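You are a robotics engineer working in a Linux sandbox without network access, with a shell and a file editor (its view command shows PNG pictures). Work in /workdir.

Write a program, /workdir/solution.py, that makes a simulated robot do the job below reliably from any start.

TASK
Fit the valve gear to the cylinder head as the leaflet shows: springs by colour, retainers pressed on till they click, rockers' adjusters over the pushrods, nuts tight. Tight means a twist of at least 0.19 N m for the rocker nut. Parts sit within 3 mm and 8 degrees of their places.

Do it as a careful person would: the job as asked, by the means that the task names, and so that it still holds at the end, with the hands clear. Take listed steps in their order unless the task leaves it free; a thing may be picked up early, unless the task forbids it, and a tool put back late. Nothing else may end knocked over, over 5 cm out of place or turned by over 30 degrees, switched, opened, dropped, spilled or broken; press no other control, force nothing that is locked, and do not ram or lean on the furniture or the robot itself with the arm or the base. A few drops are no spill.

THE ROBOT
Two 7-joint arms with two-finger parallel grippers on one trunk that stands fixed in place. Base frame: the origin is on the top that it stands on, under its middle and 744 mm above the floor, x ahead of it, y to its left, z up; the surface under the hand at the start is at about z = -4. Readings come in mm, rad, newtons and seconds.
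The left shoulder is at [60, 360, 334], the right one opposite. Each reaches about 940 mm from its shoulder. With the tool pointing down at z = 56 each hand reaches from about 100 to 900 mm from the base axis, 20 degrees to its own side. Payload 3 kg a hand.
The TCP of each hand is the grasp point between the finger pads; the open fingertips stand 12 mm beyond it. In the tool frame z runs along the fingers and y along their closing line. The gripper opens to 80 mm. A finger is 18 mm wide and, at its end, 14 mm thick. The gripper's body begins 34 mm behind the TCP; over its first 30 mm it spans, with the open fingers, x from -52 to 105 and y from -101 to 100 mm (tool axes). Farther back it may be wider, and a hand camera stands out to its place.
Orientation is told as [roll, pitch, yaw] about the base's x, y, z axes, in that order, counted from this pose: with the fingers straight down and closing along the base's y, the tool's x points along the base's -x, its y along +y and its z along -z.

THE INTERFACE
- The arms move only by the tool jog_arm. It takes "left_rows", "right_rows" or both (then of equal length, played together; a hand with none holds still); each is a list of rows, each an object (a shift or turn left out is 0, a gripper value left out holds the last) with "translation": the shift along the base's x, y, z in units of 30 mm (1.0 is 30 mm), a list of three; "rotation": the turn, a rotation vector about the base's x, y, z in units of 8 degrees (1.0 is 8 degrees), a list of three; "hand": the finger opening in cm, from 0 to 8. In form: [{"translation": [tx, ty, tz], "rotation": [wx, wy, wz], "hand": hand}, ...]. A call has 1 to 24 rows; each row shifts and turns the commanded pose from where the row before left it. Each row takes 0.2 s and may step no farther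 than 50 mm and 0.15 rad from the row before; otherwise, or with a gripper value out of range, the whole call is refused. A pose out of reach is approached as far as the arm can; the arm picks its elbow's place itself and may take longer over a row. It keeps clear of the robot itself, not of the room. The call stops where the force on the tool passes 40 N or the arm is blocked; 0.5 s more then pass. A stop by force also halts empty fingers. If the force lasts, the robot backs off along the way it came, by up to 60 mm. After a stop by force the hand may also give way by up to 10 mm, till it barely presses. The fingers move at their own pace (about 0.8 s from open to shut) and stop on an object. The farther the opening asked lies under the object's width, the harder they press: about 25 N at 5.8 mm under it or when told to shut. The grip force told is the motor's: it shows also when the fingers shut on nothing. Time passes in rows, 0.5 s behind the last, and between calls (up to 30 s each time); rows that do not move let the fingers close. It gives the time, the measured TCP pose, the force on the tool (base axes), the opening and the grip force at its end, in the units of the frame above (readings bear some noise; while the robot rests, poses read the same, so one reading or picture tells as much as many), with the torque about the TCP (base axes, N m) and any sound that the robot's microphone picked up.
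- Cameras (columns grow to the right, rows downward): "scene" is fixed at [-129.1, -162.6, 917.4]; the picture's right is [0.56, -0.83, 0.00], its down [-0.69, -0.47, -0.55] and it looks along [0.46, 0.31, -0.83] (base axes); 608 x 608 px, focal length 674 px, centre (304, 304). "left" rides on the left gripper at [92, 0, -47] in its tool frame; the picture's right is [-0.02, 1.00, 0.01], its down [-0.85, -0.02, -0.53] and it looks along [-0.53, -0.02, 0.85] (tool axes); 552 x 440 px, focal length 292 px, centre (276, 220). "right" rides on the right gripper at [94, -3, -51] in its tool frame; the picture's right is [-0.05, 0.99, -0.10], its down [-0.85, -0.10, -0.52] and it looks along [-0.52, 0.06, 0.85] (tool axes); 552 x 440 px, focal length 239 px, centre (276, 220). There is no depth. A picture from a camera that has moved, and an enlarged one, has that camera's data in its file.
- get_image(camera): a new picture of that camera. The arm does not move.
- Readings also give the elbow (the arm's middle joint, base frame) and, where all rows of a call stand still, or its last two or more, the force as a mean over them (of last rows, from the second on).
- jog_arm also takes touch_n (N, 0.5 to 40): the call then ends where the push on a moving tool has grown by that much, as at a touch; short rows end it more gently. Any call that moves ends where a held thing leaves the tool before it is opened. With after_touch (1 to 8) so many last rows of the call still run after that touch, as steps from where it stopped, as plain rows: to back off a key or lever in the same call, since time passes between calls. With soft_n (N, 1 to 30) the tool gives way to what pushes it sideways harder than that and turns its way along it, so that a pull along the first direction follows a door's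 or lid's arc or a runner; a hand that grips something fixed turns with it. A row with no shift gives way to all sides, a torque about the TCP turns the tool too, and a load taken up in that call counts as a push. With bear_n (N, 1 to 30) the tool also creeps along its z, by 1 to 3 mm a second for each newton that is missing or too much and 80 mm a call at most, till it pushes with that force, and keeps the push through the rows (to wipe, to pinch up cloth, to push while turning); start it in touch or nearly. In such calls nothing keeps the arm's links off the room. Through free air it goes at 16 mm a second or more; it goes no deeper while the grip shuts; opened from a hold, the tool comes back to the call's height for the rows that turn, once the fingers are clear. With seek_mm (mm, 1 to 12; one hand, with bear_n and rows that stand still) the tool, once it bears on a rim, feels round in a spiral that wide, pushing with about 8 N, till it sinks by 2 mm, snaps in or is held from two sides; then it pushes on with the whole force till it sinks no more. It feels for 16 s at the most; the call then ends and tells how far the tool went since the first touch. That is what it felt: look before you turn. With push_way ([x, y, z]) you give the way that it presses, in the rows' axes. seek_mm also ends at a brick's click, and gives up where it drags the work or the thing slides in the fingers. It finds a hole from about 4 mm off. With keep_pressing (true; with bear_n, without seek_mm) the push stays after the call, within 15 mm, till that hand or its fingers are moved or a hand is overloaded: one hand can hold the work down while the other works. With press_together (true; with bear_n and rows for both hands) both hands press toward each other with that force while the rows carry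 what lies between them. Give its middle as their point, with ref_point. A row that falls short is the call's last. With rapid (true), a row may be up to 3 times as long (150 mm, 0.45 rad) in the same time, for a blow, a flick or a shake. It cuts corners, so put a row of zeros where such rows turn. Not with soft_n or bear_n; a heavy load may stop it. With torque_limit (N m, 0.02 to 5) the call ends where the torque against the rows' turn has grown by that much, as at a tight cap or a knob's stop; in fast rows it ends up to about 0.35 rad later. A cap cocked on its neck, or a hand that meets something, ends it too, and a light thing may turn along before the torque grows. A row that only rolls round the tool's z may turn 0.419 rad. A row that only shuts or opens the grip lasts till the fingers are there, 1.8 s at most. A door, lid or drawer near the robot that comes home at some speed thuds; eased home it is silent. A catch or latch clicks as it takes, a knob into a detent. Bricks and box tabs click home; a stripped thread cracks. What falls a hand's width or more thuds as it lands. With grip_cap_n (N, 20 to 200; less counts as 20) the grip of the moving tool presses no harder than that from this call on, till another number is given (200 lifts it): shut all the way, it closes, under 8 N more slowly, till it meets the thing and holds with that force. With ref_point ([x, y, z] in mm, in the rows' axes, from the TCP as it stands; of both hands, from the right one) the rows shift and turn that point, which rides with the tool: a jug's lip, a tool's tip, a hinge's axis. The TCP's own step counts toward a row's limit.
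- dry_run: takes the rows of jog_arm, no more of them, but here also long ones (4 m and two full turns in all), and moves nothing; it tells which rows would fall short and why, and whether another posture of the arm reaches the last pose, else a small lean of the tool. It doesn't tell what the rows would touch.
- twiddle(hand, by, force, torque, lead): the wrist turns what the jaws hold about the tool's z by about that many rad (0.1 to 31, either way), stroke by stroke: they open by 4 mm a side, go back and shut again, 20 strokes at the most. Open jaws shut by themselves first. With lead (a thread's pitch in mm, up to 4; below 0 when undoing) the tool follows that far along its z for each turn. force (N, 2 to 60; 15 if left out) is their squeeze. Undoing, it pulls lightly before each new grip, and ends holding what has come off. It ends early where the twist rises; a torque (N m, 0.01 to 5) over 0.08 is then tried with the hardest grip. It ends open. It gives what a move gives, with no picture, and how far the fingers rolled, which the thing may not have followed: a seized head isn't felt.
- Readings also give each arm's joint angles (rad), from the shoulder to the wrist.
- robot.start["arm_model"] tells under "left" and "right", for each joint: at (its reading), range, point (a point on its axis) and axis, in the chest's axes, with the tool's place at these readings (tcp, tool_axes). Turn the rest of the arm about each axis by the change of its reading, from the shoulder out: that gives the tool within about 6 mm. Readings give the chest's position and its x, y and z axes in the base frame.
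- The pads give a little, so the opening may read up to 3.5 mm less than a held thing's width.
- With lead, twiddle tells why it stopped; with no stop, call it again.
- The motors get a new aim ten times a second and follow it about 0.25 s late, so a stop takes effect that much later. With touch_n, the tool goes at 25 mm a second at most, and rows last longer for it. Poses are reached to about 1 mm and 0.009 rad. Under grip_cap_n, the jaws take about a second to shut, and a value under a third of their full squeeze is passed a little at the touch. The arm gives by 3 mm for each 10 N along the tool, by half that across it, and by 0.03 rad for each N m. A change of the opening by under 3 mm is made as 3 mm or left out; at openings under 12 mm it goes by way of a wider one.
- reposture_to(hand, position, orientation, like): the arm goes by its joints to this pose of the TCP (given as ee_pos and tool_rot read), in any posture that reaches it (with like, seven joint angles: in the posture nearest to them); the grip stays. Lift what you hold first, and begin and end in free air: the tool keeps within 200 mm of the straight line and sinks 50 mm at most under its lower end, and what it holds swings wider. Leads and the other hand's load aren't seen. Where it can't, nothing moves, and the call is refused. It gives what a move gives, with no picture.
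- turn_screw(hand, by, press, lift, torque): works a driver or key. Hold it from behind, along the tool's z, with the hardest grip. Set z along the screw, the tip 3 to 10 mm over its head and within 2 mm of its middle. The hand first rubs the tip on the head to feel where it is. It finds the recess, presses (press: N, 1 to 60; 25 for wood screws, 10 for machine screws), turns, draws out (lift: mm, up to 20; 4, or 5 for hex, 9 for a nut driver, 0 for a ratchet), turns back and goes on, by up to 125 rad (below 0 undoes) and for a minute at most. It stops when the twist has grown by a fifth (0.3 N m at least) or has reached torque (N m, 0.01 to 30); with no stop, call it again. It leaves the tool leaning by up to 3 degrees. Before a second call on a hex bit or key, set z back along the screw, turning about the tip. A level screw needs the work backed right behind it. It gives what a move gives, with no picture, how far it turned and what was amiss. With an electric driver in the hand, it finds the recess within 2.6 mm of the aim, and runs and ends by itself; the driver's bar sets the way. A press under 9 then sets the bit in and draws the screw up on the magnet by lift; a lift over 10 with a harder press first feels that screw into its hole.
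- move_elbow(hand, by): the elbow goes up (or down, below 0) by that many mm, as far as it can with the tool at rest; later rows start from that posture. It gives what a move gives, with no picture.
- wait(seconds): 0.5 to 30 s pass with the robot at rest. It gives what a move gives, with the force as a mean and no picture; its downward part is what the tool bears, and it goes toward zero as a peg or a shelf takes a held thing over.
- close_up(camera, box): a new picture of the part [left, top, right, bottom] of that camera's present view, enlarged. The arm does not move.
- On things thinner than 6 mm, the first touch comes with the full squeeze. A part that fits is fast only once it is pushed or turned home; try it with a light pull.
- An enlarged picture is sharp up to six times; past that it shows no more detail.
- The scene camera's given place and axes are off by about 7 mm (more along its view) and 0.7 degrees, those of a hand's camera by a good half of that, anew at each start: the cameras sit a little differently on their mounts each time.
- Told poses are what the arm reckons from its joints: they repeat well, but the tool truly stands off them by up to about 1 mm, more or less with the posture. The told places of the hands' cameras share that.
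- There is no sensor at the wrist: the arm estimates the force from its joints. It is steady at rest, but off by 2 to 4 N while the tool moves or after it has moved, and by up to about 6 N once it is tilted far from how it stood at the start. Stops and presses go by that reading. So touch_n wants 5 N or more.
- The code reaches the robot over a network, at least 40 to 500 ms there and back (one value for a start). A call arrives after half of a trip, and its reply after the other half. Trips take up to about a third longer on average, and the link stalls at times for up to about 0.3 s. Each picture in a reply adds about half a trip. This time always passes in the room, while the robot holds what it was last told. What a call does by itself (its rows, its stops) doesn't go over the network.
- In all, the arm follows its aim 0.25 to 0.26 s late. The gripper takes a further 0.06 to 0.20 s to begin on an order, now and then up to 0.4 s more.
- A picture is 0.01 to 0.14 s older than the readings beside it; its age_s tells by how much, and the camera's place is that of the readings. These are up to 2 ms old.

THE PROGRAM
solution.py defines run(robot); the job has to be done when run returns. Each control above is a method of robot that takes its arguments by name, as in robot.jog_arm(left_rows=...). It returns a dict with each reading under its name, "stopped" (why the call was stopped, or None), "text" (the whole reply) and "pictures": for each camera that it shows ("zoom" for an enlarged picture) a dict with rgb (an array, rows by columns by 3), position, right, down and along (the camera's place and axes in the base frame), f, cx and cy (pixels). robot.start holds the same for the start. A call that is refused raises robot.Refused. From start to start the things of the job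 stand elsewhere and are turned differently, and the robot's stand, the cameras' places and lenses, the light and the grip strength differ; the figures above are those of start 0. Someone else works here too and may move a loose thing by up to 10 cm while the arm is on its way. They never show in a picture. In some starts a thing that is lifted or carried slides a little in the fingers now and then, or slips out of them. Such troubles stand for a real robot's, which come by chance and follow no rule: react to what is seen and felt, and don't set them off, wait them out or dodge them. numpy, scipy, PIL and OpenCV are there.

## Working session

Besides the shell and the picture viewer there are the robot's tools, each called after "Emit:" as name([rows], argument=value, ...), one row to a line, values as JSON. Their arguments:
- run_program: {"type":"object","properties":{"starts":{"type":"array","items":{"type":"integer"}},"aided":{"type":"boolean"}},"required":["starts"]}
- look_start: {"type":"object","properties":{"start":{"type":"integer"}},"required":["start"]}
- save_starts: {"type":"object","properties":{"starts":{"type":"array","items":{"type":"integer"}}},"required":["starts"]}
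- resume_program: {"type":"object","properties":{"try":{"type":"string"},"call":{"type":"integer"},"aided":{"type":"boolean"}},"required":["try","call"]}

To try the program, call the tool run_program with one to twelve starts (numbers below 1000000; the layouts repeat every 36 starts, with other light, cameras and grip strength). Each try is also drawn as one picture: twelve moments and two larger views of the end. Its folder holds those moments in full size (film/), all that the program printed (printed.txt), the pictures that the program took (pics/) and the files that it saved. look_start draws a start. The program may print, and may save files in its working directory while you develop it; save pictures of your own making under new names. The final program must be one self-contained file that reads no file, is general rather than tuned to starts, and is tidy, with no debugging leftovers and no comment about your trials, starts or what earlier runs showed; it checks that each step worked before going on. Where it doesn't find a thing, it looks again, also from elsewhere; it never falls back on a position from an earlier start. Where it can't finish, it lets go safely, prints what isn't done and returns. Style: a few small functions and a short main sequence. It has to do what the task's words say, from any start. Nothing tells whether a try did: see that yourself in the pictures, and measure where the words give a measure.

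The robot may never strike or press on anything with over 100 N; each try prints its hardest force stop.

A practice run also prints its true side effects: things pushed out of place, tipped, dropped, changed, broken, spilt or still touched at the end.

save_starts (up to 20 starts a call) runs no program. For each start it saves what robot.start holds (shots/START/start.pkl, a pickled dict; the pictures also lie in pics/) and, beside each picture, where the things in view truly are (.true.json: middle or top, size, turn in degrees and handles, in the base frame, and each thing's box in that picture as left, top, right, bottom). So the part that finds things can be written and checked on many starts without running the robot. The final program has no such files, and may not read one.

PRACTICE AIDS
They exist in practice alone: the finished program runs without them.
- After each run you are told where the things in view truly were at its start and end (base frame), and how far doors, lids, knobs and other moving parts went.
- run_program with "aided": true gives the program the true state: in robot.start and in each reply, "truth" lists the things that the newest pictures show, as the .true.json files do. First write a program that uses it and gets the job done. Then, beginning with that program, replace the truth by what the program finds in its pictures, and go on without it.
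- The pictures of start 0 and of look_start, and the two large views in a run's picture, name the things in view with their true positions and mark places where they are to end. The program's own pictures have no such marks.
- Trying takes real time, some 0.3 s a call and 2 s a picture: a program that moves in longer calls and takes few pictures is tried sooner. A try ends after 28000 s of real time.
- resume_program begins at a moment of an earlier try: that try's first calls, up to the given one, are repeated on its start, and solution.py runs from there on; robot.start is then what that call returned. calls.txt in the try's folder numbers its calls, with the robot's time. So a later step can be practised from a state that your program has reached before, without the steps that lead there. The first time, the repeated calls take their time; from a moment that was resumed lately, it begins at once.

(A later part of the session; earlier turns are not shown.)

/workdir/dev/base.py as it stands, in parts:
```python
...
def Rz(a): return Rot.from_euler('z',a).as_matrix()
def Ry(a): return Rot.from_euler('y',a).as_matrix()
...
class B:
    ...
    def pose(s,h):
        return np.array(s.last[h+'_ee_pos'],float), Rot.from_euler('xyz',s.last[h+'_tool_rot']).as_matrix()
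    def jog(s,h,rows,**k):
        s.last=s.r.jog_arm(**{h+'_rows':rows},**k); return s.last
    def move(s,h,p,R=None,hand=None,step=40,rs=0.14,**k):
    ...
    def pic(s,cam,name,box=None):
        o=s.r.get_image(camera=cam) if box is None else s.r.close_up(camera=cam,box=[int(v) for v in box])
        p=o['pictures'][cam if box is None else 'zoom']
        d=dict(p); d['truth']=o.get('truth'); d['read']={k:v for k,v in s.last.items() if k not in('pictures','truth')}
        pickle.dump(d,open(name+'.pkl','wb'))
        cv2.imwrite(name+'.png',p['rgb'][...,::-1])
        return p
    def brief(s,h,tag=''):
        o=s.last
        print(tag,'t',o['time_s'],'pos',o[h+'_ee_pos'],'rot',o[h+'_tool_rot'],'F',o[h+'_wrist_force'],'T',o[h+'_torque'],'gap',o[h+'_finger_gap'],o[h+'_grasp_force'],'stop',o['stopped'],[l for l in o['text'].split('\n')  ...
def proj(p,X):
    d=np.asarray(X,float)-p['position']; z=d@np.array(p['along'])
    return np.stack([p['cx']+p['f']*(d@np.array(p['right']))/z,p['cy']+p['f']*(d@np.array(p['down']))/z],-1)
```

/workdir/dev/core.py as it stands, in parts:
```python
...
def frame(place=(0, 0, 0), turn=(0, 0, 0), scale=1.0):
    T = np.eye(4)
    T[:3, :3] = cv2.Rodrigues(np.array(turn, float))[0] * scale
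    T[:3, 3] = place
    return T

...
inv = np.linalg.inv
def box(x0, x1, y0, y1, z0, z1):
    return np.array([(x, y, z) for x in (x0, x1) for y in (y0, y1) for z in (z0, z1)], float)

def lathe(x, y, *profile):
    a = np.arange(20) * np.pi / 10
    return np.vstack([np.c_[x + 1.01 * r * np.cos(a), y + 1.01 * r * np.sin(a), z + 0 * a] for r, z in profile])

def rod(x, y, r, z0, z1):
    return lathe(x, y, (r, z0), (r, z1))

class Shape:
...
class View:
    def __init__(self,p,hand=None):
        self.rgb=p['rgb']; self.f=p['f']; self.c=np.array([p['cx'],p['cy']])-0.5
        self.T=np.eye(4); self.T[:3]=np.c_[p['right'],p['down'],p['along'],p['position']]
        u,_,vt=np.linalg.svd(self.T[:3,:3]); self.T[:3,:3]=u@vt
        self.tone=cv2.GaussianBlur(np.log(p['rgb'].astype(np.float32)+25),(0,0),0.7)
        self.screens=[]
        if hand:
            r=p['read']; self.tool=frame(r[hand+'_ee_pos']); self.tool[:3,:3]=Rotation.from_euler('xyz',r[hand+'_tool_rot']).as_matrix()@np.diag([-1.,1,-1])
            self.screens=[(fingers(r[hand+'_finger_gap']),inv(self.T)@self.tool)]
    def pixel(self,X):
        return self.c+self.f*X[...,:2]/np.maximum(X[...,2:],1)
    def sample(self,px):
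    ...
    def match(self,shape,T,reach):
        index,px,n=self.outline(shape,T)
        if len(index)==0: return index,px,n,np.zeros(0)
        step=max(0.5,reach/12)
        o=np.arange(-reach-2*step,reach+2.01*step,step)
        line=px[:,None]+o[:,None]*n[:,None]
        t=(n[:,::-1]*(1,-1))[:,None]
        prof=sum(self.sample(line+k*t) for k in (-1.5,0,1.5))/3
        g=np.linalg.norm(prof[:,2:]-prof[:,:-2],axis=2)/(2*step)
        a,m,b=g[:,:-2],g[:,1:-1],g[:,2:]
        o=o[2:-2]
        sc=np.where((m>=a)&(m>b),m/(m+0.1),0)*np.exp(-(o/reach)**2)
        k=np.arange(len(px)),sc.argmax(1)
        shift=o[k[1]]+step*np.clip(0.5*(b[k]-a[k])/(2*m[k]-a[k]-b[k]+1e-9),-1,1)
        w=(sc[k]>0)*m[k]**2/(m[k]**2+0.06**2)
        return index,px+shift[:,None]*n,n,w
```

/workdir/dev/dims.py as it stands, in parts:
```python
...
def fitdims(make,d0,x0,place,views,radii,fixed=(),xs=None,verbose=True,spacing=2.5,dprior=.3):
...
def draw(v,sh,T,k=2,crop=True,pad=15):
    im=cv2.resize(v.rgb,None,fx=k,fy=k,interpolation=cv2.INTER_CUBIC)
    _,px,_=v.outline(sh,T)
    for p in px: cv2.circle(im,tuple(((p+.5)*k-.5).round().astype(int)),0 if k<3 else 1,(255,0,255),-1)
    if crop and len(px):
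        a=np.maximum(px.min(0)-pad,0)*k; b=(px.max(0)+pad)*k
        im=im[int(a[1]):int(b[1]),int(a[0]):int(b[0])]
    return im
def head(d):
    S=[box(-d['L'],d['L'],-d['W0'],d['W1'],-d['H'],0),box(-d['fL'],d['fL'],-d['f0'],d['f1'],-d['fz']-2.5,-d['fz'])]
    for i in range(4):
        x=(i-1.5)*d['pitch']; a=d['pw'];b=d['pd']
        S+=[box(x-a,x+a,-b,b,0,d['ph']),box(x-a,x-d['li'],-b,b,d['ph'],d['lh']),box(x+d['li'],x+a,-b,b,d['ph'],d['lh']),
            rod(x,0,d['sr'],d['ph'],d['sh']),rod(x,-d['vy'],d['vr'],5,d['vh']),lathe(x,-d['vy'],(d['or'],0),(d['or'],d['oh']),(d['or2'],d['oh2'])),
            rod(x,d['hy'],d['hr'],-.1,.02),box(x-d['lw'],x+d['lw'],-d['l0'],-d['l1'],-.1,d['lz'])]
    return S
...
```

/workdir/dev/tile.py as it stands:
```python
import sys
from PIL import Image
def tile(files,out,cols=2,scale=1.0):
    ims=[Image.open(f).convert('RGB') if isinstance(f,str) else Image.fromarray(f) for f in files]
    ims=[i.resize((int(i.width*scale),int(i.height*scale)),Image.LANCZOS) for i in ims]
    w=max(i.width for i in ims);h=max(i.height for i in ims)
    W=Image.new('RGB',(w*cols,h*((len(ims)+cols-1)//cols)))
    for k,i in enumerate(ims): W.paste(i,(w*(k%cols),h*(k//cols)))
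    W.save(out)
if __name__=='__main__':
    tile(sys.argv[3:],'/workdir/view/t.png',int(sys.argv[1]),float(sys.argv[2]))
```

View /workdir/view/t.png

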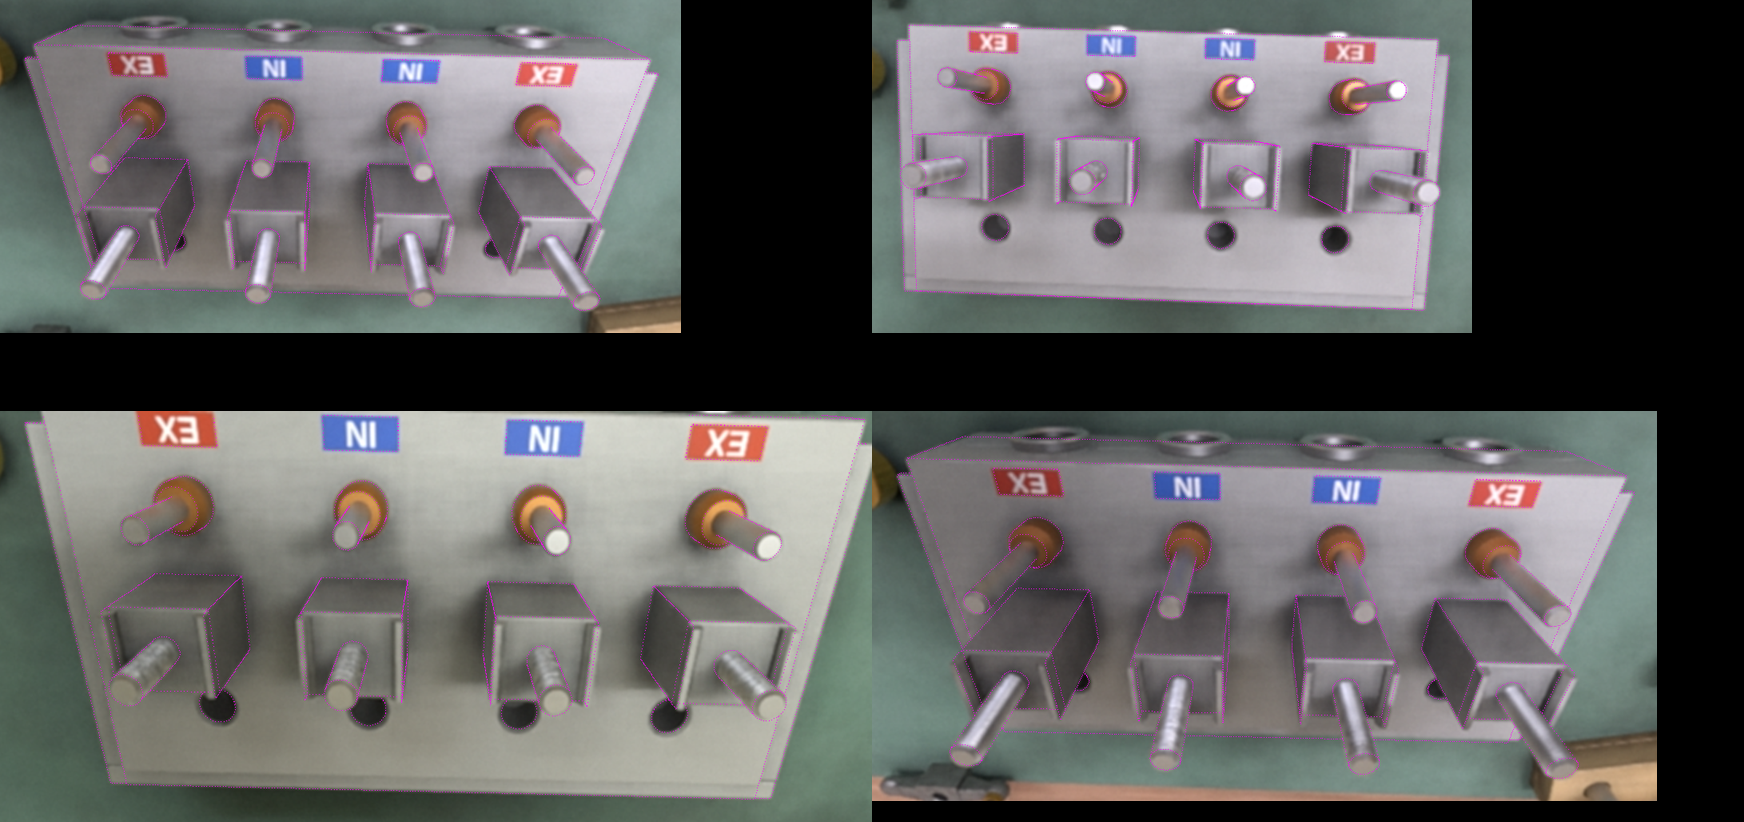

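```bash
cd /workdir; python3 - <<'EOF'
import re
s=open('dev/core.py').read()
s=s.replace("cv2.GaussianBlur(np.log(p['rgb'].astype(np.float32)+25),(0,0),0.7)","cv2.GaussianBlur(p['rgb'].astype(np.float32),(0,0),0.7)")
s=s.replace("axis=2)/(2*step)","axis=2)/(2*step)/(prof.mean((1,2))+25)[:,None]")
s=s.replace("return self.c+self.f*X[...,:2]/np.maximum(X[...,2:],1)","u=X[...,:2]/np.maximum(X[...,2:],1); return self.c+self.f*u*(1+LENS[0]+LENS[1]*(u**2).sum(-1,keepdims=True))")
s+="\nLENS=np.zeros(2)\n"
open('dev/core.py','w').write(s)
EOF
cat > dev/m2.py <<'EOF'
from dims import *
d,x=pickle.load(open('dev/head.pkl','rb'))
d.update(li=11,W1=58,H=46,pitch=52,vy=32,hy=32)
V=[View(pickle.load(open(f'runs/005_start0/h{i}.pkl','rb')),'left') for i in (0,1,2,3,4,6,7)]+[View(pickle.load(open(f'runs/004_start0/{n}.pkl','rb')),'left') for n in ('l1z','l2','l3','l1')]
def place(x):
    H=frame(x[:3],(0,0,x[3]),x[12]); C=frame(x[4:7],x[7:10]); LENS[:]=x[10:12]
    return [inv(v.T@C)@H for v in V]
x=list(x)+[0,0,.931]
for l in (0,.01):
    xs=[1,1,1,.01,1,1,1,.005,.005,.005,l,l,.01]
    d,x=fitdims(head,d,x,place,V,[3,3,2,2,2,2,2],fixed=['lz','pitch'],xs=xs,dprior=.1); print(np.array2string(x,precision=4,suppress_small=True))
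pickle.dump((d,x),open('dev/head2.pkl','wb'))
EOF
PYTHONPATH=dev python3 dev/m2.py
cat > dev/e4.py <<'EOF'
def shot(b,h,name,C,rad,yaw,pitch,d,zmin):
    C=np.array(C,float); R=Rz(yaw)@Ry(pitch)
    p=C-R@np.array([.53,0,-.85])*d+R@np.array([92,0,-47.]); p[2]=max(p[2],zmin)
    b.move(h,p,R)
    p,R=b.pose(h); p0=np.array(b.r.start[h+'_ee_pos']); c=b.r.start['pictures'][h]
    cam=dict(c,position=p+R@(c['position']-p0),right=R@c['right'],down=R@c['down'],along=R@c['along'])
    u=proj(cam,C); r=max(37,min(219,rad*c['f']/((C-cam['position'])@cam['along'])))
    u=np.clip(u,[r*1.254,r],[552-r*1.254,440-r])
    b.pic(h,name,[u[0]-r*1.254,u[1]-r,u[0]+r*1.254,u[1]+r])
def run(robot):
    b=B(robot)
    b.move('left',[400,560,270])
    for i,(yaw,pitch) in enumerate([(0,0),(0,.5),(-1,.3),(1.5,-.3),(2.2,.1),(3,.2),(3.6,.5),(2,.5),(.6,-.4)]):
        shot(b,'right',f'H{i}',[304,160,80],80,yaw,pitch,140,160)
    b.move('right',[300,-100,170],Rz(1.2))
    for i,(yaw,pitch) in enumerate([(1.22,-.6),(1.22,0),(1.22,.55),(.2,-.3),(2.4,-.3),(2.8,.2)]):
        shot(b,'right',f'rocker{i}',[288,-111,18],42,yaw,pitch,170,110)
    b.move('right',[262,3,200],Rz(1.2))
    for i,(yaw,pitch) in enumerate([(1.22,-.5),(1.22,.55),(2.2,0),(.4,0)]):
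        shot(b,'right',f'nut{i}',[262,3,16],22,yaw,pitch,170,130)
    b.move('right',[380,-300,250],Rz(0))
    b.move('left',[400,450,200],Rz(0))
    for nm,C,rad in (('spring',[356,405,23],26),('ret',[316,400,12],22),('rod',[417,444,40],85)):
      for i,(yaw,pitch) in enumerate([(0,0),(0,.55),(-1.2,.1),(1.2,.1)]):
        shot(b,'left',f'{nm}{i}',C,rad,yaw,pitch,170,125)
    for i,(yaw,pitch) in enumerate([(0,-.2),(0,.55),(-1.2,.1),(1.2,.1)]):
        shot(b,'left',f'rodz{i}',[413,467,50],35,yaw,pitch,170,125)
EOF
cat dev/base.py dev/e4.py > solution.py
```

```text
Traceback (most recent call last):
  File "/workdir/dev/m2.py", line 1, in <module>
    from dims import *
  File "/workdir/dev/dims.py", line 2, in <module>
    from core import *
  File "/workdir/dev/core.py", line 1, in <module>
    import cv2
ModuleNotFoundError: No module named 'cv2'
```

Emit:
run_program(starts=[0], aided=true)

```text
start 0: the program ran to its end; ended at 124 s after 75 calls; force stops 0; side effects: none; picture: runs/007_start0/film.png
truly, at the start (base frame, mm): cylinder head middle [304.0, 198.0, 62.0], turned -93.0 degrees; red valve spring middle [343.0, 437.0, 23.0], turned 136.0 degrees; pushrod middle [428.0, 375.0, 44.0], turned -155.0 degrees; rocker arm middle [433.0, 14.0, 18.0], turned -5.0 degrees; blue valve spring middle [345.0, 577.0, 23.0], turned 102.0 degrees; pushrod middle [421.0, 421.0, 44.0], turned -40.0 degrees; rocker arm middle [288.0, -111.0, 18.0], turned 70.0 degrees; blue valve spring middle [356.0, 405.0, 23.0], turned 26.0 degrees; pushrod middle [413.0, 467.0, 44.0], turned 107.0 degrees; rocker arm middle [198.0, 44.0, 18.0], turned -38.0 degrees; red valve spring middle [367.0, 471.0, 23.0], turned -150.0 degrees; pushrod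 middle [406.0, 513.0, 44.0], turned 33.0 degrees; rocker arm middle [412.0, -168.0, 18.0], turned -144.0 degrees; spring retainer middle [344.0, 631.0, 0.0], turned -122.0 degrees; rocker nut middle [255.0, 49.0, 16.0], turned -142.0 degrees; spring retainer middle [288.0, 494.0, 12.0], turned -97.0 degrees
truly, at the end (base frame, mm): cylinder head middle [304.0, 198.0, 62.0], turned -93.0 degrees; red valve spring middle [343.0, 437.0, 23.0], turned 136.0 degrees; pushrod middle [428.0, 375.0, 44.0], turned -155.0 degrees; rocker arm middle [433.0, 14.0, 18.0], turned -5.0 degrees; blue valve spring middle [345.0, 577.0, 23.0], turned 102.0 degrees; pushrod middle [421.0, 421.0, 44.0], turned -40.0 degrees; rocker arm middle [288.0, -111.0, 18.0], turned 70.0 degrees; blue valve spring middle [356.0, 405.0, 23.0], turned 26.0 degrees; pushrod middle [413.0, 467.0, 44.0], turned 107.0 degrees; rocker arm middle [198.0, 44.0, 18.0], turned -38.0 degrees; red valve spring middle [367.0, 471.0, 23.0], turned -150.0 degrees; pushrod middle [406.0, 513.0, 44.0], turned 33.0 degrees; rocker arm middle [412.0, -168.0, 18.0], turned -144.0 degrees; spring retainer middle [344.0, 631.0, 0.0], turned -122.0 degrees; rocker nut middle [255.0, 49.0, 16.0], turned -142.0 degrees; spring retainer middle [288.0, 494.0, 12.0], turned -97.0 degrees
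```

```bash
cd /workdir/runs/007_start0; python3 ../../dev/tile.py 4 .7 rocker[0235].png nut[01].png ret[01].png spring[01].png rod1.png rodz0.png
```

```text
(no output)
```

View /workdir/view/t.png

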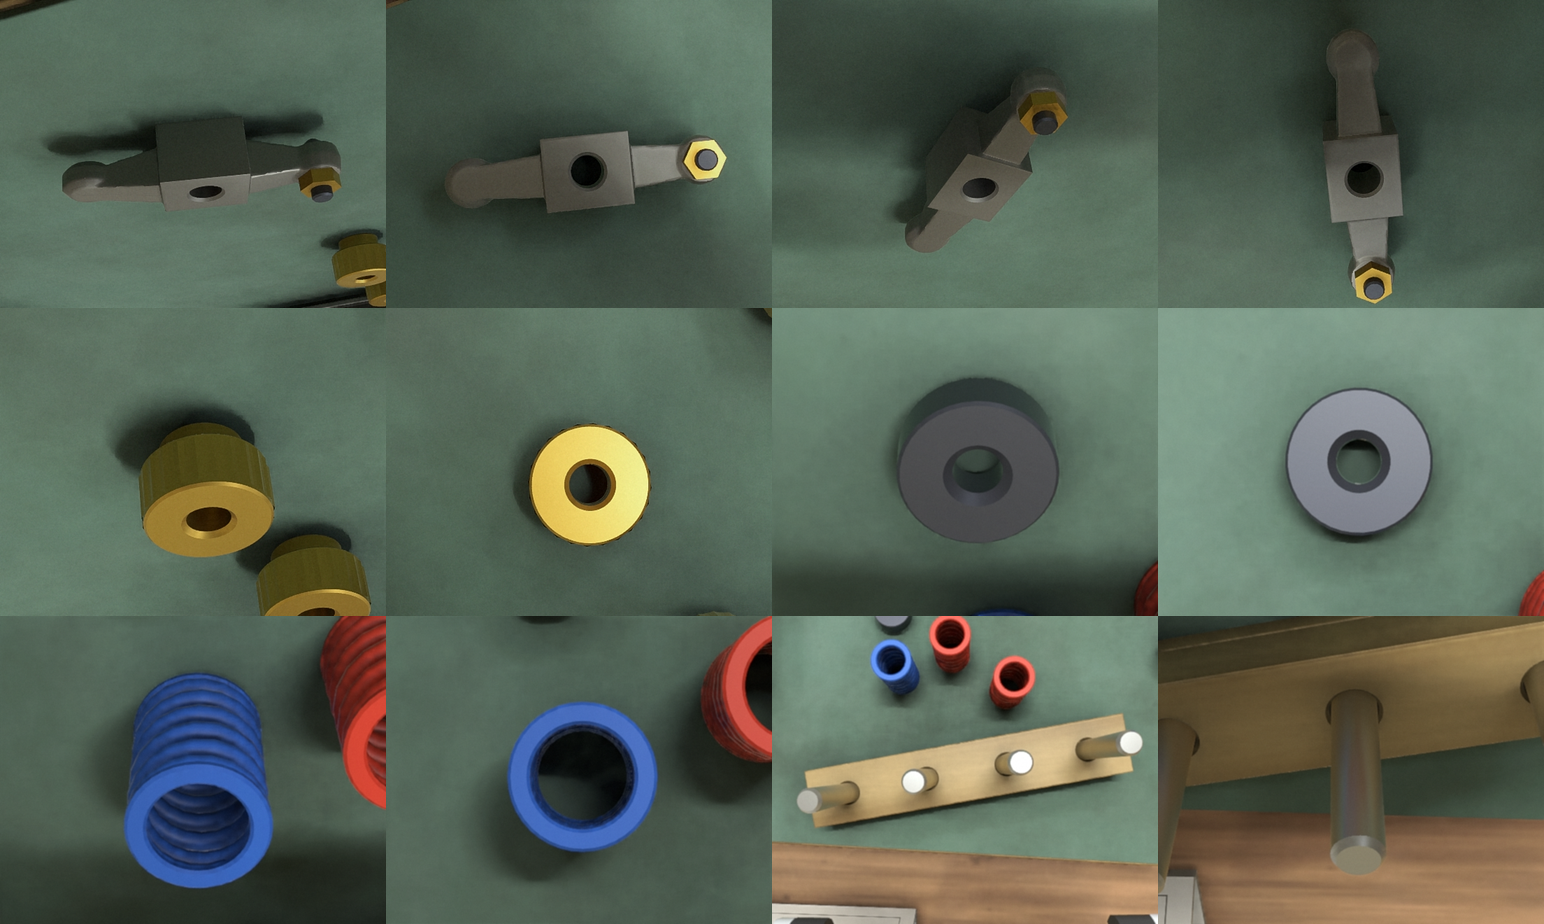

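```bash
cd /workdir; python3 dev/m2.py; cat > dev/m3.py <<'EOF'
from dims import *
np.set_printoptions(precision=3,suppress=True)
d,xl=pickle.load(open('dev/head2.pkl','rb'))
d.update(li=11,W1=58,H=46,pitch=52,vy=32,hy=32)
ld=lambda n,h:View(pickle.load(open(f'runs/007_start0/{n}.pkl','rb')),h)
V=[ld(f'H{i}','right') for i in range(9)]
def place(x):
    H=frame(x[:3],(0,0,x[3]),x[12]); C=frame(x[4:7],x[7:10]); LENS[:]=x[10:12]
    return [inv(v.T@C)@H for v in V]
x=list(xl[:4])+[0]*8+[.931]
xs=[1,1,1,.01,1,1,1,.005,.005,.005,0,0,0]
_,x=fitdims(head,d,x,place,V,[20,14,10,8,6,4],fixed=list(d),xs=xs,verbose=False)
for l in (.01,0):
    xs=[1,1,1,.01,1,1,1,.005,.005,.005,l,l,.01]; x[10:12]=0
    d,x=fitdims(head,d,x,place,V,[4,3,3,2,2,2,2,2],fixed=['lz','pitch'],xs=xs,dprior=.1); print(np.array2string(x,precision=4,suppress_small=True))
pickle.dump((d,x),open('dev/head3.pkl','wb'))
sh=Shape(head(d),1)
tile([draw(V[i],sh,place(x)[i]) for i in (0,3,5,8)],'view/t.png',2,.7)
EOF
python3 dev/m3.py
```

```text
med res 0.361 {'L': 115.45, 'W0': 57.97, 'W1': 57.3, 'H': 44.03, 'fL': 122.74, 'f0': 51.88, 'f1': 64.69, 'fz': 3.09, 'pitch': 52.0, 'pw': 13.46, 'pd': 11.77, 'ph': 39.64, 'li': 10.66, 'lh': 43.15, 'sr': 3.92, 'sh': 68.95, 'vy': 32.04, 'vr': 3.32, 'vh': 44.92, 'oh': 8.47, 'or2': 5.86, 'oh2': 11.27, 'hy': 32.06, 'hr': 6.67, 'lw': 10.74, 'l0': 55.94, 'l1': 47.13, 'lz': 0.1, 'or': 7.53}
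[302.0698 198.3821  49.7383  -1.6274   0.5505  -1.0923   6.189   -0.0007
  -0.0049   0.0068   0.       0.       0.9322]
med res 0.359 {'L': 115.46, 'W0': 57.96, 'W1': 57.31, 'H': 43.99, 'fL': 122.75, 'f0': 51.88, 'f1': 64.7, 'fz': 3.1, 'pitch': 52.0, 'pw': 13.47, 'pd': 11.75, 'ph': 39.78, 'li': 10.56, 'lh': 43.37, 'sr': 3.92, 'sh': 68.98, 'vy': 32.03, 'vr': 3.32, 'vh': 44.94, 'oh': 8.48, 'or2': 5.87, 'oh2': 11.3, 'hy': 32.07, 'hr': 6.67, 'lw': 10.74, 'l0': 55.93, 'l1': 47.12, 'lz': 0.1, 'or': 7.53}
[302.0626 198.3813  49.7172  -1.6273   0.5454  -1.0986   6.0779  -0.0008
  -0.0048   0.0068   0.0008  -0.0006   0.9323]
med res 0.363 {'L': 115.31, 'W0': 57.99, 'W1': 57.29, 'H': 45.38, 'fL': 122.83, 'f0': 52.04, 'f1': 64.82, 'fz': 3.75, 'pitch': 52.0, 'pw': 13.55, 'pd': 11.77, 'ph': 40.08, 'li': 10.53, 'lh': 43.06, 'sr': 3.88, 'sh': 68.59, 'vy': 32.06, 'vr': 3.44, 'vh': 44.89, 'oh': 8.4, 'or2': 5.82, 'oh2': 11.22, 'hy': 31.81, 'hr': 6.3, 'lw': 10.87, 'l0': 56.17, 'l1': 47.33, 'lz': 0.1, 'or': 7.66}
[302.9938 197.8134  51.8225  -1.6332  -2.5795  -2.8182   9.7287   0.0056
  -0.0015   0.0057  -0.0062   0.0041   0.9192]
med res 0.362 {'L': 115.28, 'W0': 57.96, 'W1': 57.26, 'H': 47.29, 'fL': 122.75, 'f0': 52.01, 'f1': 64.76, 'fz': 3.62, 'pitch': 52.0, 'pw': 13.56, 'pd': 11.77, 'ph': 40.16, 'li': 10.54, 'lh': 43.15, 'sr': 3.9, 'sh': 68.77, 'vy': 32.06, 'vr': 3.45, 'vh': 44.97, 'oh': 8.38, 'or2': 5.82, 'oh2': 11.26, 'hy': 31.78, 'hr': 6.3, 'lw': 10.87, 'l0': 56.16, 'l1': 47.3, 'lz': 0.1, 'or': 7.67}
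[302.9899 197.7517  51.7632  -1.6329  -2.6467  -2.8964   9.1785   0.0052
  -0.0012   0.0055   0.       0.       0.9177]
```

View /workdir/view/t.png

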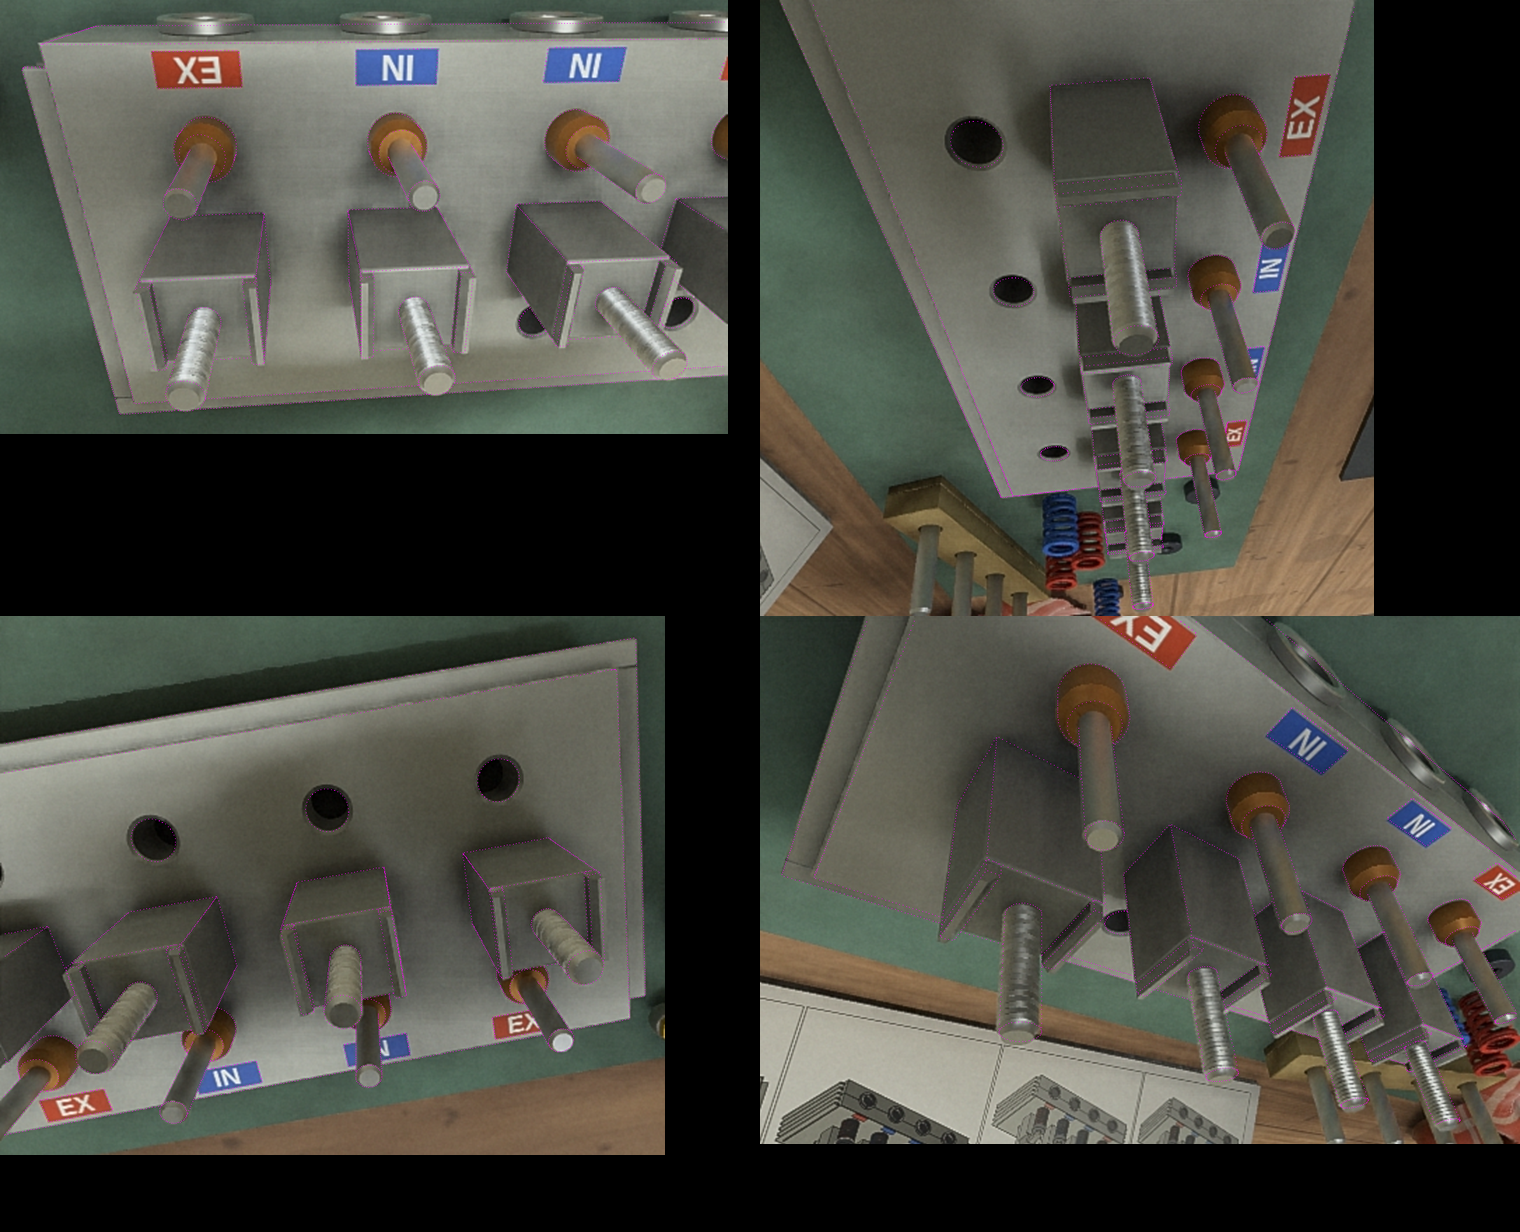

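```bash
cd /workdir; cat > dev/m4.py <<'EOF'
from dims import *
np.set_printoptions(precision=3,suppress=True)
_,xl=pickle.load(open('dev/head2.pkl','rb'))
d,x=pickle.load(open('dev/head3.pkl','rb'))
ld=lambda n,h:View(pickle.load(open(f'runs/007_start0/{n}.pkl','rb')),h)
V=[ld(f'H{i}','right') for i in range(9)]
def place(x):
    H=frame(x[:3],(0,0,x[3]),.932); C=frame(x[4:7],x[7:10])
    return [inv(v.T@C)@H for v in V]
_,xr=fitdims(head,d,x[:10],place,V,[6,4,3,2,2,2],fixed=list(d),xs=[1,1,1,.01,1,1,1,.005,.005,.005],verbose=False); print(xr)
C={'left':frame(xl[4:7],xl[7:10]),'right':frame(xr[4:7],xr[7:10])}
pickle.dump(C,open('dev/C0.pkl','wb'))
def hexa(y,r,z0,z1):
    a=np.arange(6)*np.pi/3
    return np.vstack([np.c_[r*np.sin(a),y+r*np.cos(a),z+0*a] for z in (z0,z1)])
def rocker(d):
    return [box(-d['bw'],d['bw'],-d['bl'],d['bl'],0,d['bh']),rod(0,0,d['hr'],d['bh']-.1,d['bh']+.02),
      np.vstack([box(-d['aw'],d['aw'],d['bl']-.1,d['bl'],d['a0'],d['a1']),box(-d['ew'],d['ew'],29,29.1,d['e0'],d['e1'])]),
      np.vstack([box(-d['aw'],d['aw'],-d['bl']+.1,-d['bl'],d['a0'],d['a1']),box(-d['ew'],d['ew'],-29,-29.1,d['n0'],d['n1'])]),
      lathe(0,-d['ny'],(d['nr']-1.5,d['nz0']),(d['nr'],d['nz0']+2),(d['nr'],d['nz1']-2),(d['nr']-1.5,d['nz1'])),
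      lathe(0,d['jy'],(d['jr']-1,d['jz0']),(d['jr'],d['jz0']+1.5),(d['jr'],d['jz1']-1.5),(d['jr']-1,d['jz1'])),
      hexa(d['jy'],d['xr'],d['jz1'],d['xz']),rod(0,d['jy'],d['sr'],d['xz'],d['sz'])]
nut=lambda d:[rod(0,0,d['nr'],0,d['nh']),rod(0,0,d['r'],d['nh'],d['h']),rod(0,0,d['hr'],d['h']-.1,d['h']+.02)]
ring=lambda d:[rod(0,0,d['r'],0,d['h']),rod(0,0,d['hr'],d['h']-.1,d['h']+.02)]
def rack(d):
    S=[box(-d['l'],d['l'],-d['w'],d['w'],0,d['h'])]
    for i in range(4):
        x=(i-1.5)*d['p']; S+=[lathe(x,0,(d['r'],d['h']),(d['r'],d['t']-1),(d['r']-1,d['t'])),rod(x,0,d['hr'],d['h']-.1,d['h']+.02)]
    return S
ims=[]
for names,h,mk,d,x in [([f'rocker{i}' for i in range(6)],'right',rocker,dict(bw=10,bl=11.5,bh=16,hr=5,aw=6.5,a0=3,a1=15,ew=4.5,e0=6,e1=13,n0=6,n1=13,ny=32,nr=7,nz0=6,nz1=13,jy=32,jr=6.5,jz0=6,jz1=15,xr=5.5,xz=19,sr=3,sz=23),[288,-111,7.5,1.22]),
   ([f'nut{i}' for i in range(4)],'right',nut,dict(nr=8,nh=6,r=12.5,h=18,hr=5),[262,3,7.5,0]),
   ([f'spring{i}' for i in range(4)],'left',ring,dict(r=12,h=34,hr=8.3),[356,405,7.5,0]),
   ([f'ret{i}' for i in range(4)],'left',ring,dict(r=12.5,h=9,hr=5.3),[316,400,7.5,0]),
   ([f'rod{i}' for i in range(4)]+[f'rodz{i}' for i in range(4)],'left',rack,dict(l=95,w=16,h=22,p=50,r=6,t=72,hr=7.5),[417,444,7.5,np.radians(99)])]:
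    V=[ld(n,h) for n in names]
    pl=lambda x:[inv(v.T@C[h])@frame(x[:3],(0,0,x[3]),.932) for v in V]
    xs=[1,1,1,.01*(mk in(rocker,rack))]
    _,x=fitdims(mk,d,x,pl,V,[20,14,10,8],fixed=list(d),xs=xs,verbose=False,spacing=1)
    d,x=fitdims(mk,d,x,pl,V,[12,10,10,8,8,6,6,4,4,4,3,3],xs=xs,spacing=1,dprior=.5); print(x)
    sh=Shape(mk(d),.4)
    for i in ((0,2,3) if mk is rocker else (0,) if mk is not ring else ()) + ((2,) if mk is rack else ()): 
        im=draw(V[i],sh,pl(x)[i],1); ims.append(im)
tile(ims,'view/t.png',3,1)
EOF
python3 dev/m4.py
```

```text
[302.982 198.353  51.078  -1.634  -2.594  -3.006   7.075   0.005  -0.001
   0.006]
med res 0.667 {'bw': 9.94, 'bl': 11.97, 'bh': 17.86, 'hr': 4.46, 'aw': 5.73, 'a0': 5.02, 'a1': 16.48, 'ew': 4.29, 'e0': 8.05, 'e1': 14.52, 'n0': 8.61, 'n1': 14.67, 'ny': 31.84, 'nr': 6.92, 'nz0': 6.4, 'nz1': 15.32, 'jy': 32.08, 'jr': 6.12, 'jz0': 6.74, 'jz1': 16.07, 'xr': 5.87, 'xz': 20.13, 'sr': 2.91, 'sz': 23.27}
[ 288.171 -110.486    7.87     1.218]
med res 0.59 {'nr': 8.08, 'nh': 4.88, 'r': 12.01, 'h': 17.66, 'hr': 5.35}
[262.115   3.449   8.548   0.   ]
med res 0.834 {'r': 11.96, 'h': 32.4, 'hr': 8.39}
[356.028 404.877   8.117   0.   ]
med res 0.768 {'r': 12.15, 'h': 9.79, 'hr': 5.38}
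[315.591 400.651   6.114   0.   ]
med res 0.379 {'l': 99.91, 'w': 18.02, 'h': 21.07, 'p': 50.06, 'r': 5.97, 't': 71.05, 'hr': 7.41}
[416.902 444.504   7.396   1.727]
```

View /workdir/view/t.png

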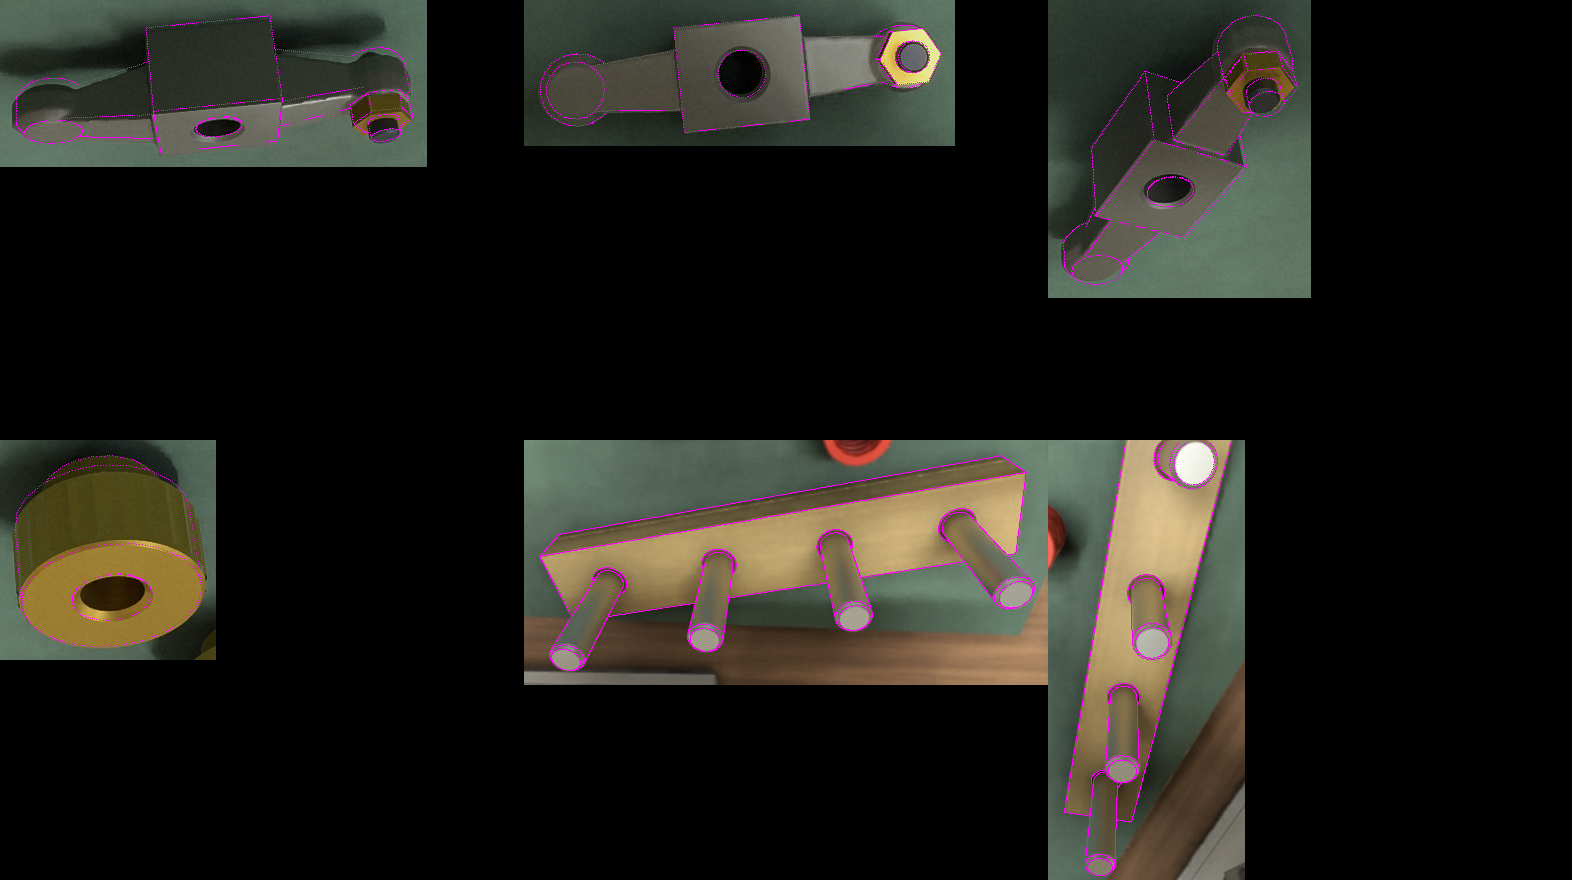

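```bash
cd /workdir; sed -i "s/if not l.startswith(('left_','right_','chest','time_s'))/if not l.startswith(('left_','right_','chest','time_s','left joints','right joints'))/" dev/base.py; cat > dev/e5.py <<'EOF'
S=.932
def hp(h,u,v,z):
    o,yaw={'left':([302.07,198.38,50.2],-1.6274),'right':([302.98,198.35,50.8],-1.634)}[h]
    return np.array(o)+Rz(yaw)@np.array([u,v,z])*S
def pick(b,h,x,y,ztip,yaw,w):
    b.move(h,[x,y,170],Rz(yaw),hand=w+12); b.move(h,[x,y,ztip+12],Rz(yaw),step=20)
    b.jog(h,[{'hand':0}]); b.brief(h,'grip')
    b.move(h,[x,y,200],Rz(yaw))
def run(robot):
    b=B(robot); Y=Rz(-.06); up=np.array([0,0,1.])
    b.move('right',[400,-250,300])
    h='left'
    pick(b,h,343,437,7.5+20*S,0,23)
    p=hp(h,78,-32,20)+12*up
    b.move(h,[p[0],p[1],200],Y); b.move(h,p+50*up,Y); b.pic(h,'a0')
    b.move(h,p-3*up,Y,touch_n=6,step=5); b.brief(h,f'spring {p}')
    b.jog(h,[{'hand':3.2}]); b.move(h,p+60*up,Y); b.pic(h,'a1');b.move(h,[p[0],p[1],200],Y)
    pick(b,h,315.6,400.6,8.5,0,24)
    p=hp(h,78,-32,35)+12*up
    b.move(h,[p[0],p[1],200],Y); b.move(h,p+20*up,Y); b.pic(h,'a2')
    b.move(h,p-3*up,Y,touch_n=6,step=3); b.brief(h,f'ret {p}')
    for n in (10,15,20,25,30):
        b.jog(h,[{}]*4,bear_n=n); b.brief(h,f'bear{n}')
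    b.jog(h,[{'hand':3.2}]); b.brief(h,'open'); b.move(h,p+60*up,Y); b.pic(h,'a3');b.move(h,[p[0],p[1],200],Y)
    pick(b,h,427.8,375.4,74.5-15,0,11)
    p=hp(h,78,32,45.5)-3*up
    b.move(h,[p[0],p[1],200],Y); b.move(h,p+28*up,Y); b.pic(h,'a4')
    b.move(h,p-6*up,Y,touch_n=6,step=3); b.brief(h,f'rod {p}')
    b.jog(h,[{}]*4,bear_n=12); b.brief(h,f'bear')
    b.jog(h,[{'hand':2.2}]); b.move(h,p+60*up,Y); b.pic(h,'a5');b.move(h,[p[0],p[1],200],Y)
    b.move(h,[420,400,280]); b.move(h,[380,600,280])
    h='right'
    pick(b,h,288.2,-110.5,7.8+5.5,1.218+np.pi/2,19)
    p=hp(h,78,0,40)+17.5*up
    b.move(h,[p[0],p[1],200],Y); b.move(h,p+36*up,Y); b.pic(h,'a6')
    b.move(h,p-3*up,Y,touch_n=6,step=3); b.brief(h,f'rocker {p}')
    b.jog(h,[{}]*4,bear_n=12); b.brief(h,f'bear')
    b.jog(h,[{'hand':2.8}]); b.move(h,p+60*up,Y); b.pic(h,'a7');b.move(h,[p[0],p[1],200],Y)
    pick(b,h,262.1,3.4,7.8+8*S,0,24)
    p=hp(h,78,0,66)+12*up
    b.move(h,[p[0],p[1],200],Y); b.move(h,p+20*up,Y); b.pic(h,'a8')
    b.move(h,p-3*up,Y,touch_n=6,step=3); b.brief(h,f'nut {p}')
    for k in range(4):
        b.last=robot.twiddle(hand=h,by=6.28,lead=1.25,torque=.25); b.brief(h,'tw'); 
        o=robot.get_image(camera=h); print([t for t in o['truth'] if t['centre'][2]>55])
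    b.move(h,p+60*up,Y); b.pic(h,'a9')
    b.pic('scene','head',[185,235,355,405])
EOF
cat dev/base.py dev/e5.py > solution.py
```

```text
(no output)
```

Emit:
run_program(starts=[0], aided=true)

```text
start 0: the program ran to its end; ended at 229 s after 77 calls; force stops 2, the hardest at 132 N; side effects: none; picture: runs/008_start0/film.png
truly, at the start (base frame, mm): cylinder head middle [304.0, 198.0, 62.0], turned -93.0 degrees; red valve spring middle [343.0, 437.0, 23.0], turned 136.0 degrees; pushrod middle [428.0, 375.0, 44.0], turned -155.0 degrees; rocker arm middle [433.0, 14.0, 18.0], turned -5.0 degrees; blue valve spring middle [345.0, 577.0, 23.0], turned 102.0 degrees; pushrod middle [421.0, 421.0, 44.0], turned -40.0 degrees; rocker arm middle [288.0, -111.0, 18.0], turned 70.0 degrees; blue valve spring middle [356.0, 405.0, 23.0], turned 26.0 degrees; pushrod middle [413.0, 467.0, 44.0], turned 107.0 degrees; rocker arm middle [198.0, 44.0, 18.0], turned -38.0 degrees; red valve spring middle [367.0, 471.0, 23.0], turned -150.0 degrees; pushrod middle [406.0, 513.0, 44.0], turned 33.0 degrees; rocker arm middle [412.0, -168.0, 18.0], turned -144.0 degrees; spring retainer middle [344.0, 631.0, 0.0], turned -122.0 degrees; rocker nut middle [255.0, 49.0, 16.0], turned -142.0 degrees; spring retainer middle [288.0, 494.0, 12.0], turned -97.0 degrees
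truly, at the end (base frame, mm): cylinder head middle [304.0, 198.0, 62.0], turned -93.0 degrees; red valve spring middle [343.0, 437.0, 23.0], turned 135.0 degrees; pushrod middle [328.0, 124.0, 61.0], turned -158.0 degrees; rocker arm middle [433.0, 14.0, 18.0], turned -5.0 degrees; blue valve spring middle [345.0, 577.0, 23.0], turned 102.0 degrees; pushrod middle [421.0, 421.0, 44.0], turned -40.0 degrees; rocker arm middle [298.0, 126.0, 98.0], turned -94.0 degrees; blue valve spring middle [356.0, 404.0, 23.0], turned 24.0 degrees; pushrod middle [413.0, 467.0, 44.0], turned 107.0 degrees; rocker arm middle [198.0, 44.0, 18.0], turned -38.0 degrees; red valve spring middle [367.0, 471.0, 23.0], turned -150.0 degrees; pushrod middle [406.0, 513.0, 44.0], turned 33.0 degrees; rocker arm middle [412.0, -168.0, 18.0], turned -144.0 degrees; rocker nut middle [255.0, 49.0, 16.0], turned -142.0 degrees; spring retainer middle [288.0, 494.0, 12.0], turned -97.0 degrees; rocker nut middle [298.0, 126.0, 114.0], turned 42.0 degrees
9 pos [298.7, 125.6, 129.1] rot [-0.004, -0.002, -0.061] F [0.6, 0.5, -0.5] T [0.0, 0.08, -0.03] gap 35.0 0.1 stop None ['stops so far: 2, the hardest at 132 N', 'fingers rolled: 6.283', 'strokes: 3']
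[{'name': 'cylinder head', 'centre': [304.0, 198.0, 62.0], 'size': [229.0, 118.0, 108.0], 'yaw': -93.0, 'tilt': 0, 'foot_top_z': [7.0, 116.0]}, {'name': 'pushrod', 'centre': [328.0, 124.0, 61.0], 'size': [11.0, 11.0, 61.0], 'yaw': -158.0, 'tilt': 0, 'foot_top_z': [30.0, 91.0]}, {'name': 'rocker arm', 'centre': [298.0, 126.0, 98.0], 'size': [19.0, 73.0, 21.0], 'yaw': -94.0, 'tilt': 0, 'foot_top_z': [88.0, 109.0]}]
tw t 169.5 pos [298.8, 125.6, 127.4] rot [-0.007, 0.004, -0.063] F [0.1, 0.2, -1.2] T [-0.09, 0.03, -0.06] gap 35.3 0.0 stop None ['stops so far: 2, the hardest at 132 N', 'fingers rolled: 6.283', 'strokes: 3']
[{'name': 'cylinder head', 'centre': [304.0, 198.0, 62.0], 'size': [229.0, 118.0, 108.0], 'yaw': -93.0, 'tilt': 0, 'foot_top_z': [7.0, 116.0]}, {'name': 'pushrod', 'centre': [328.0, 124.0, 61.0], 'size': [11.0, 11.0, 61.0], 'yaw': -158.0, 'tilt': 0, 'foot_top_z': [30.0, 91.0]}, {'name': 'rocker arm', 'centre': [298.0, 126.0, 98.0], 'size': [19.0, 73.0, 21.0], 'yaw': -94.0, 'tilt': 0, 'foot_top_z': [88.0, 109.0]}]
tw t 198.1 pos [298.8, 125.7, 126.3] rot [-0.012, 0.003, -0.063] F [0.4, 1.3, 0.5] T [-0.15, 0.09, 0.05] gap 35.3 0.0 stop None ['stops so far: 2, the hardest at 132 N', 'fingers rolled: 6.283', 'strokes: 3']
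[{'name': 'cylinder head', 'centre': [304.0, 198.0, 62.0], 'size': [229.0, 118.0, 108.0], 'yaw': -93.0, 'tilt': 0, 'foot_top_z': [7.0, 116.0]}, {'name': 'pushrod', 'centre': [328.0, 124.0, 61.0], 'size': [11.0, 11.0, 61.0], 'yaw': -158.0, 'tilt': 0, 'foot_top_z': [30.0, 91.0]}, {'name': 'rocker arm', 'centre': [298.0, 126.0, 98.0], 'size': [19.0, 73.0, 21.0], 'yaw': -94.0, 'tilt': 0, 'foot_top_z': [88.0, 109.0]}]
tw t 226.6 pos [299.0, 125.8, 125.1] rot [-0.016, 0.002, -0.054] F [-0.1, 1.2, 0.2] T [-0.27, -0.02, 0.04] gap 35.3 0.1 stop None ['stops so far: 2, the hardest at 132 N', 'fingers rolled: 6.283', 'strokes: 3']
[{'name': 'cylinder head', 'centre': [304.0, 198.0, 62.0], 'size': [229.0, 118.0, 108.0], 'yaw': -93.0, 'tilt': 0, 'foot_top_z': [7.0, 116.0]}, {'name': 'pushrod', 'centre': [328.0, 124.0, 61.0], 'size': [11.0, 11.0, 61.0], 'yaw': -158.0, 'tilt': 0, 'foot_top_z': [30.0, 91.0]}, {'name': 'rocker arm', 'centre': [298.0, 126.0, 98.0], 'size': [19.0, 73.0, 21.0], 'yaw': -94.0, 'tilt': 0, 'foot_top_z': [88.0, 109.0]}]
```

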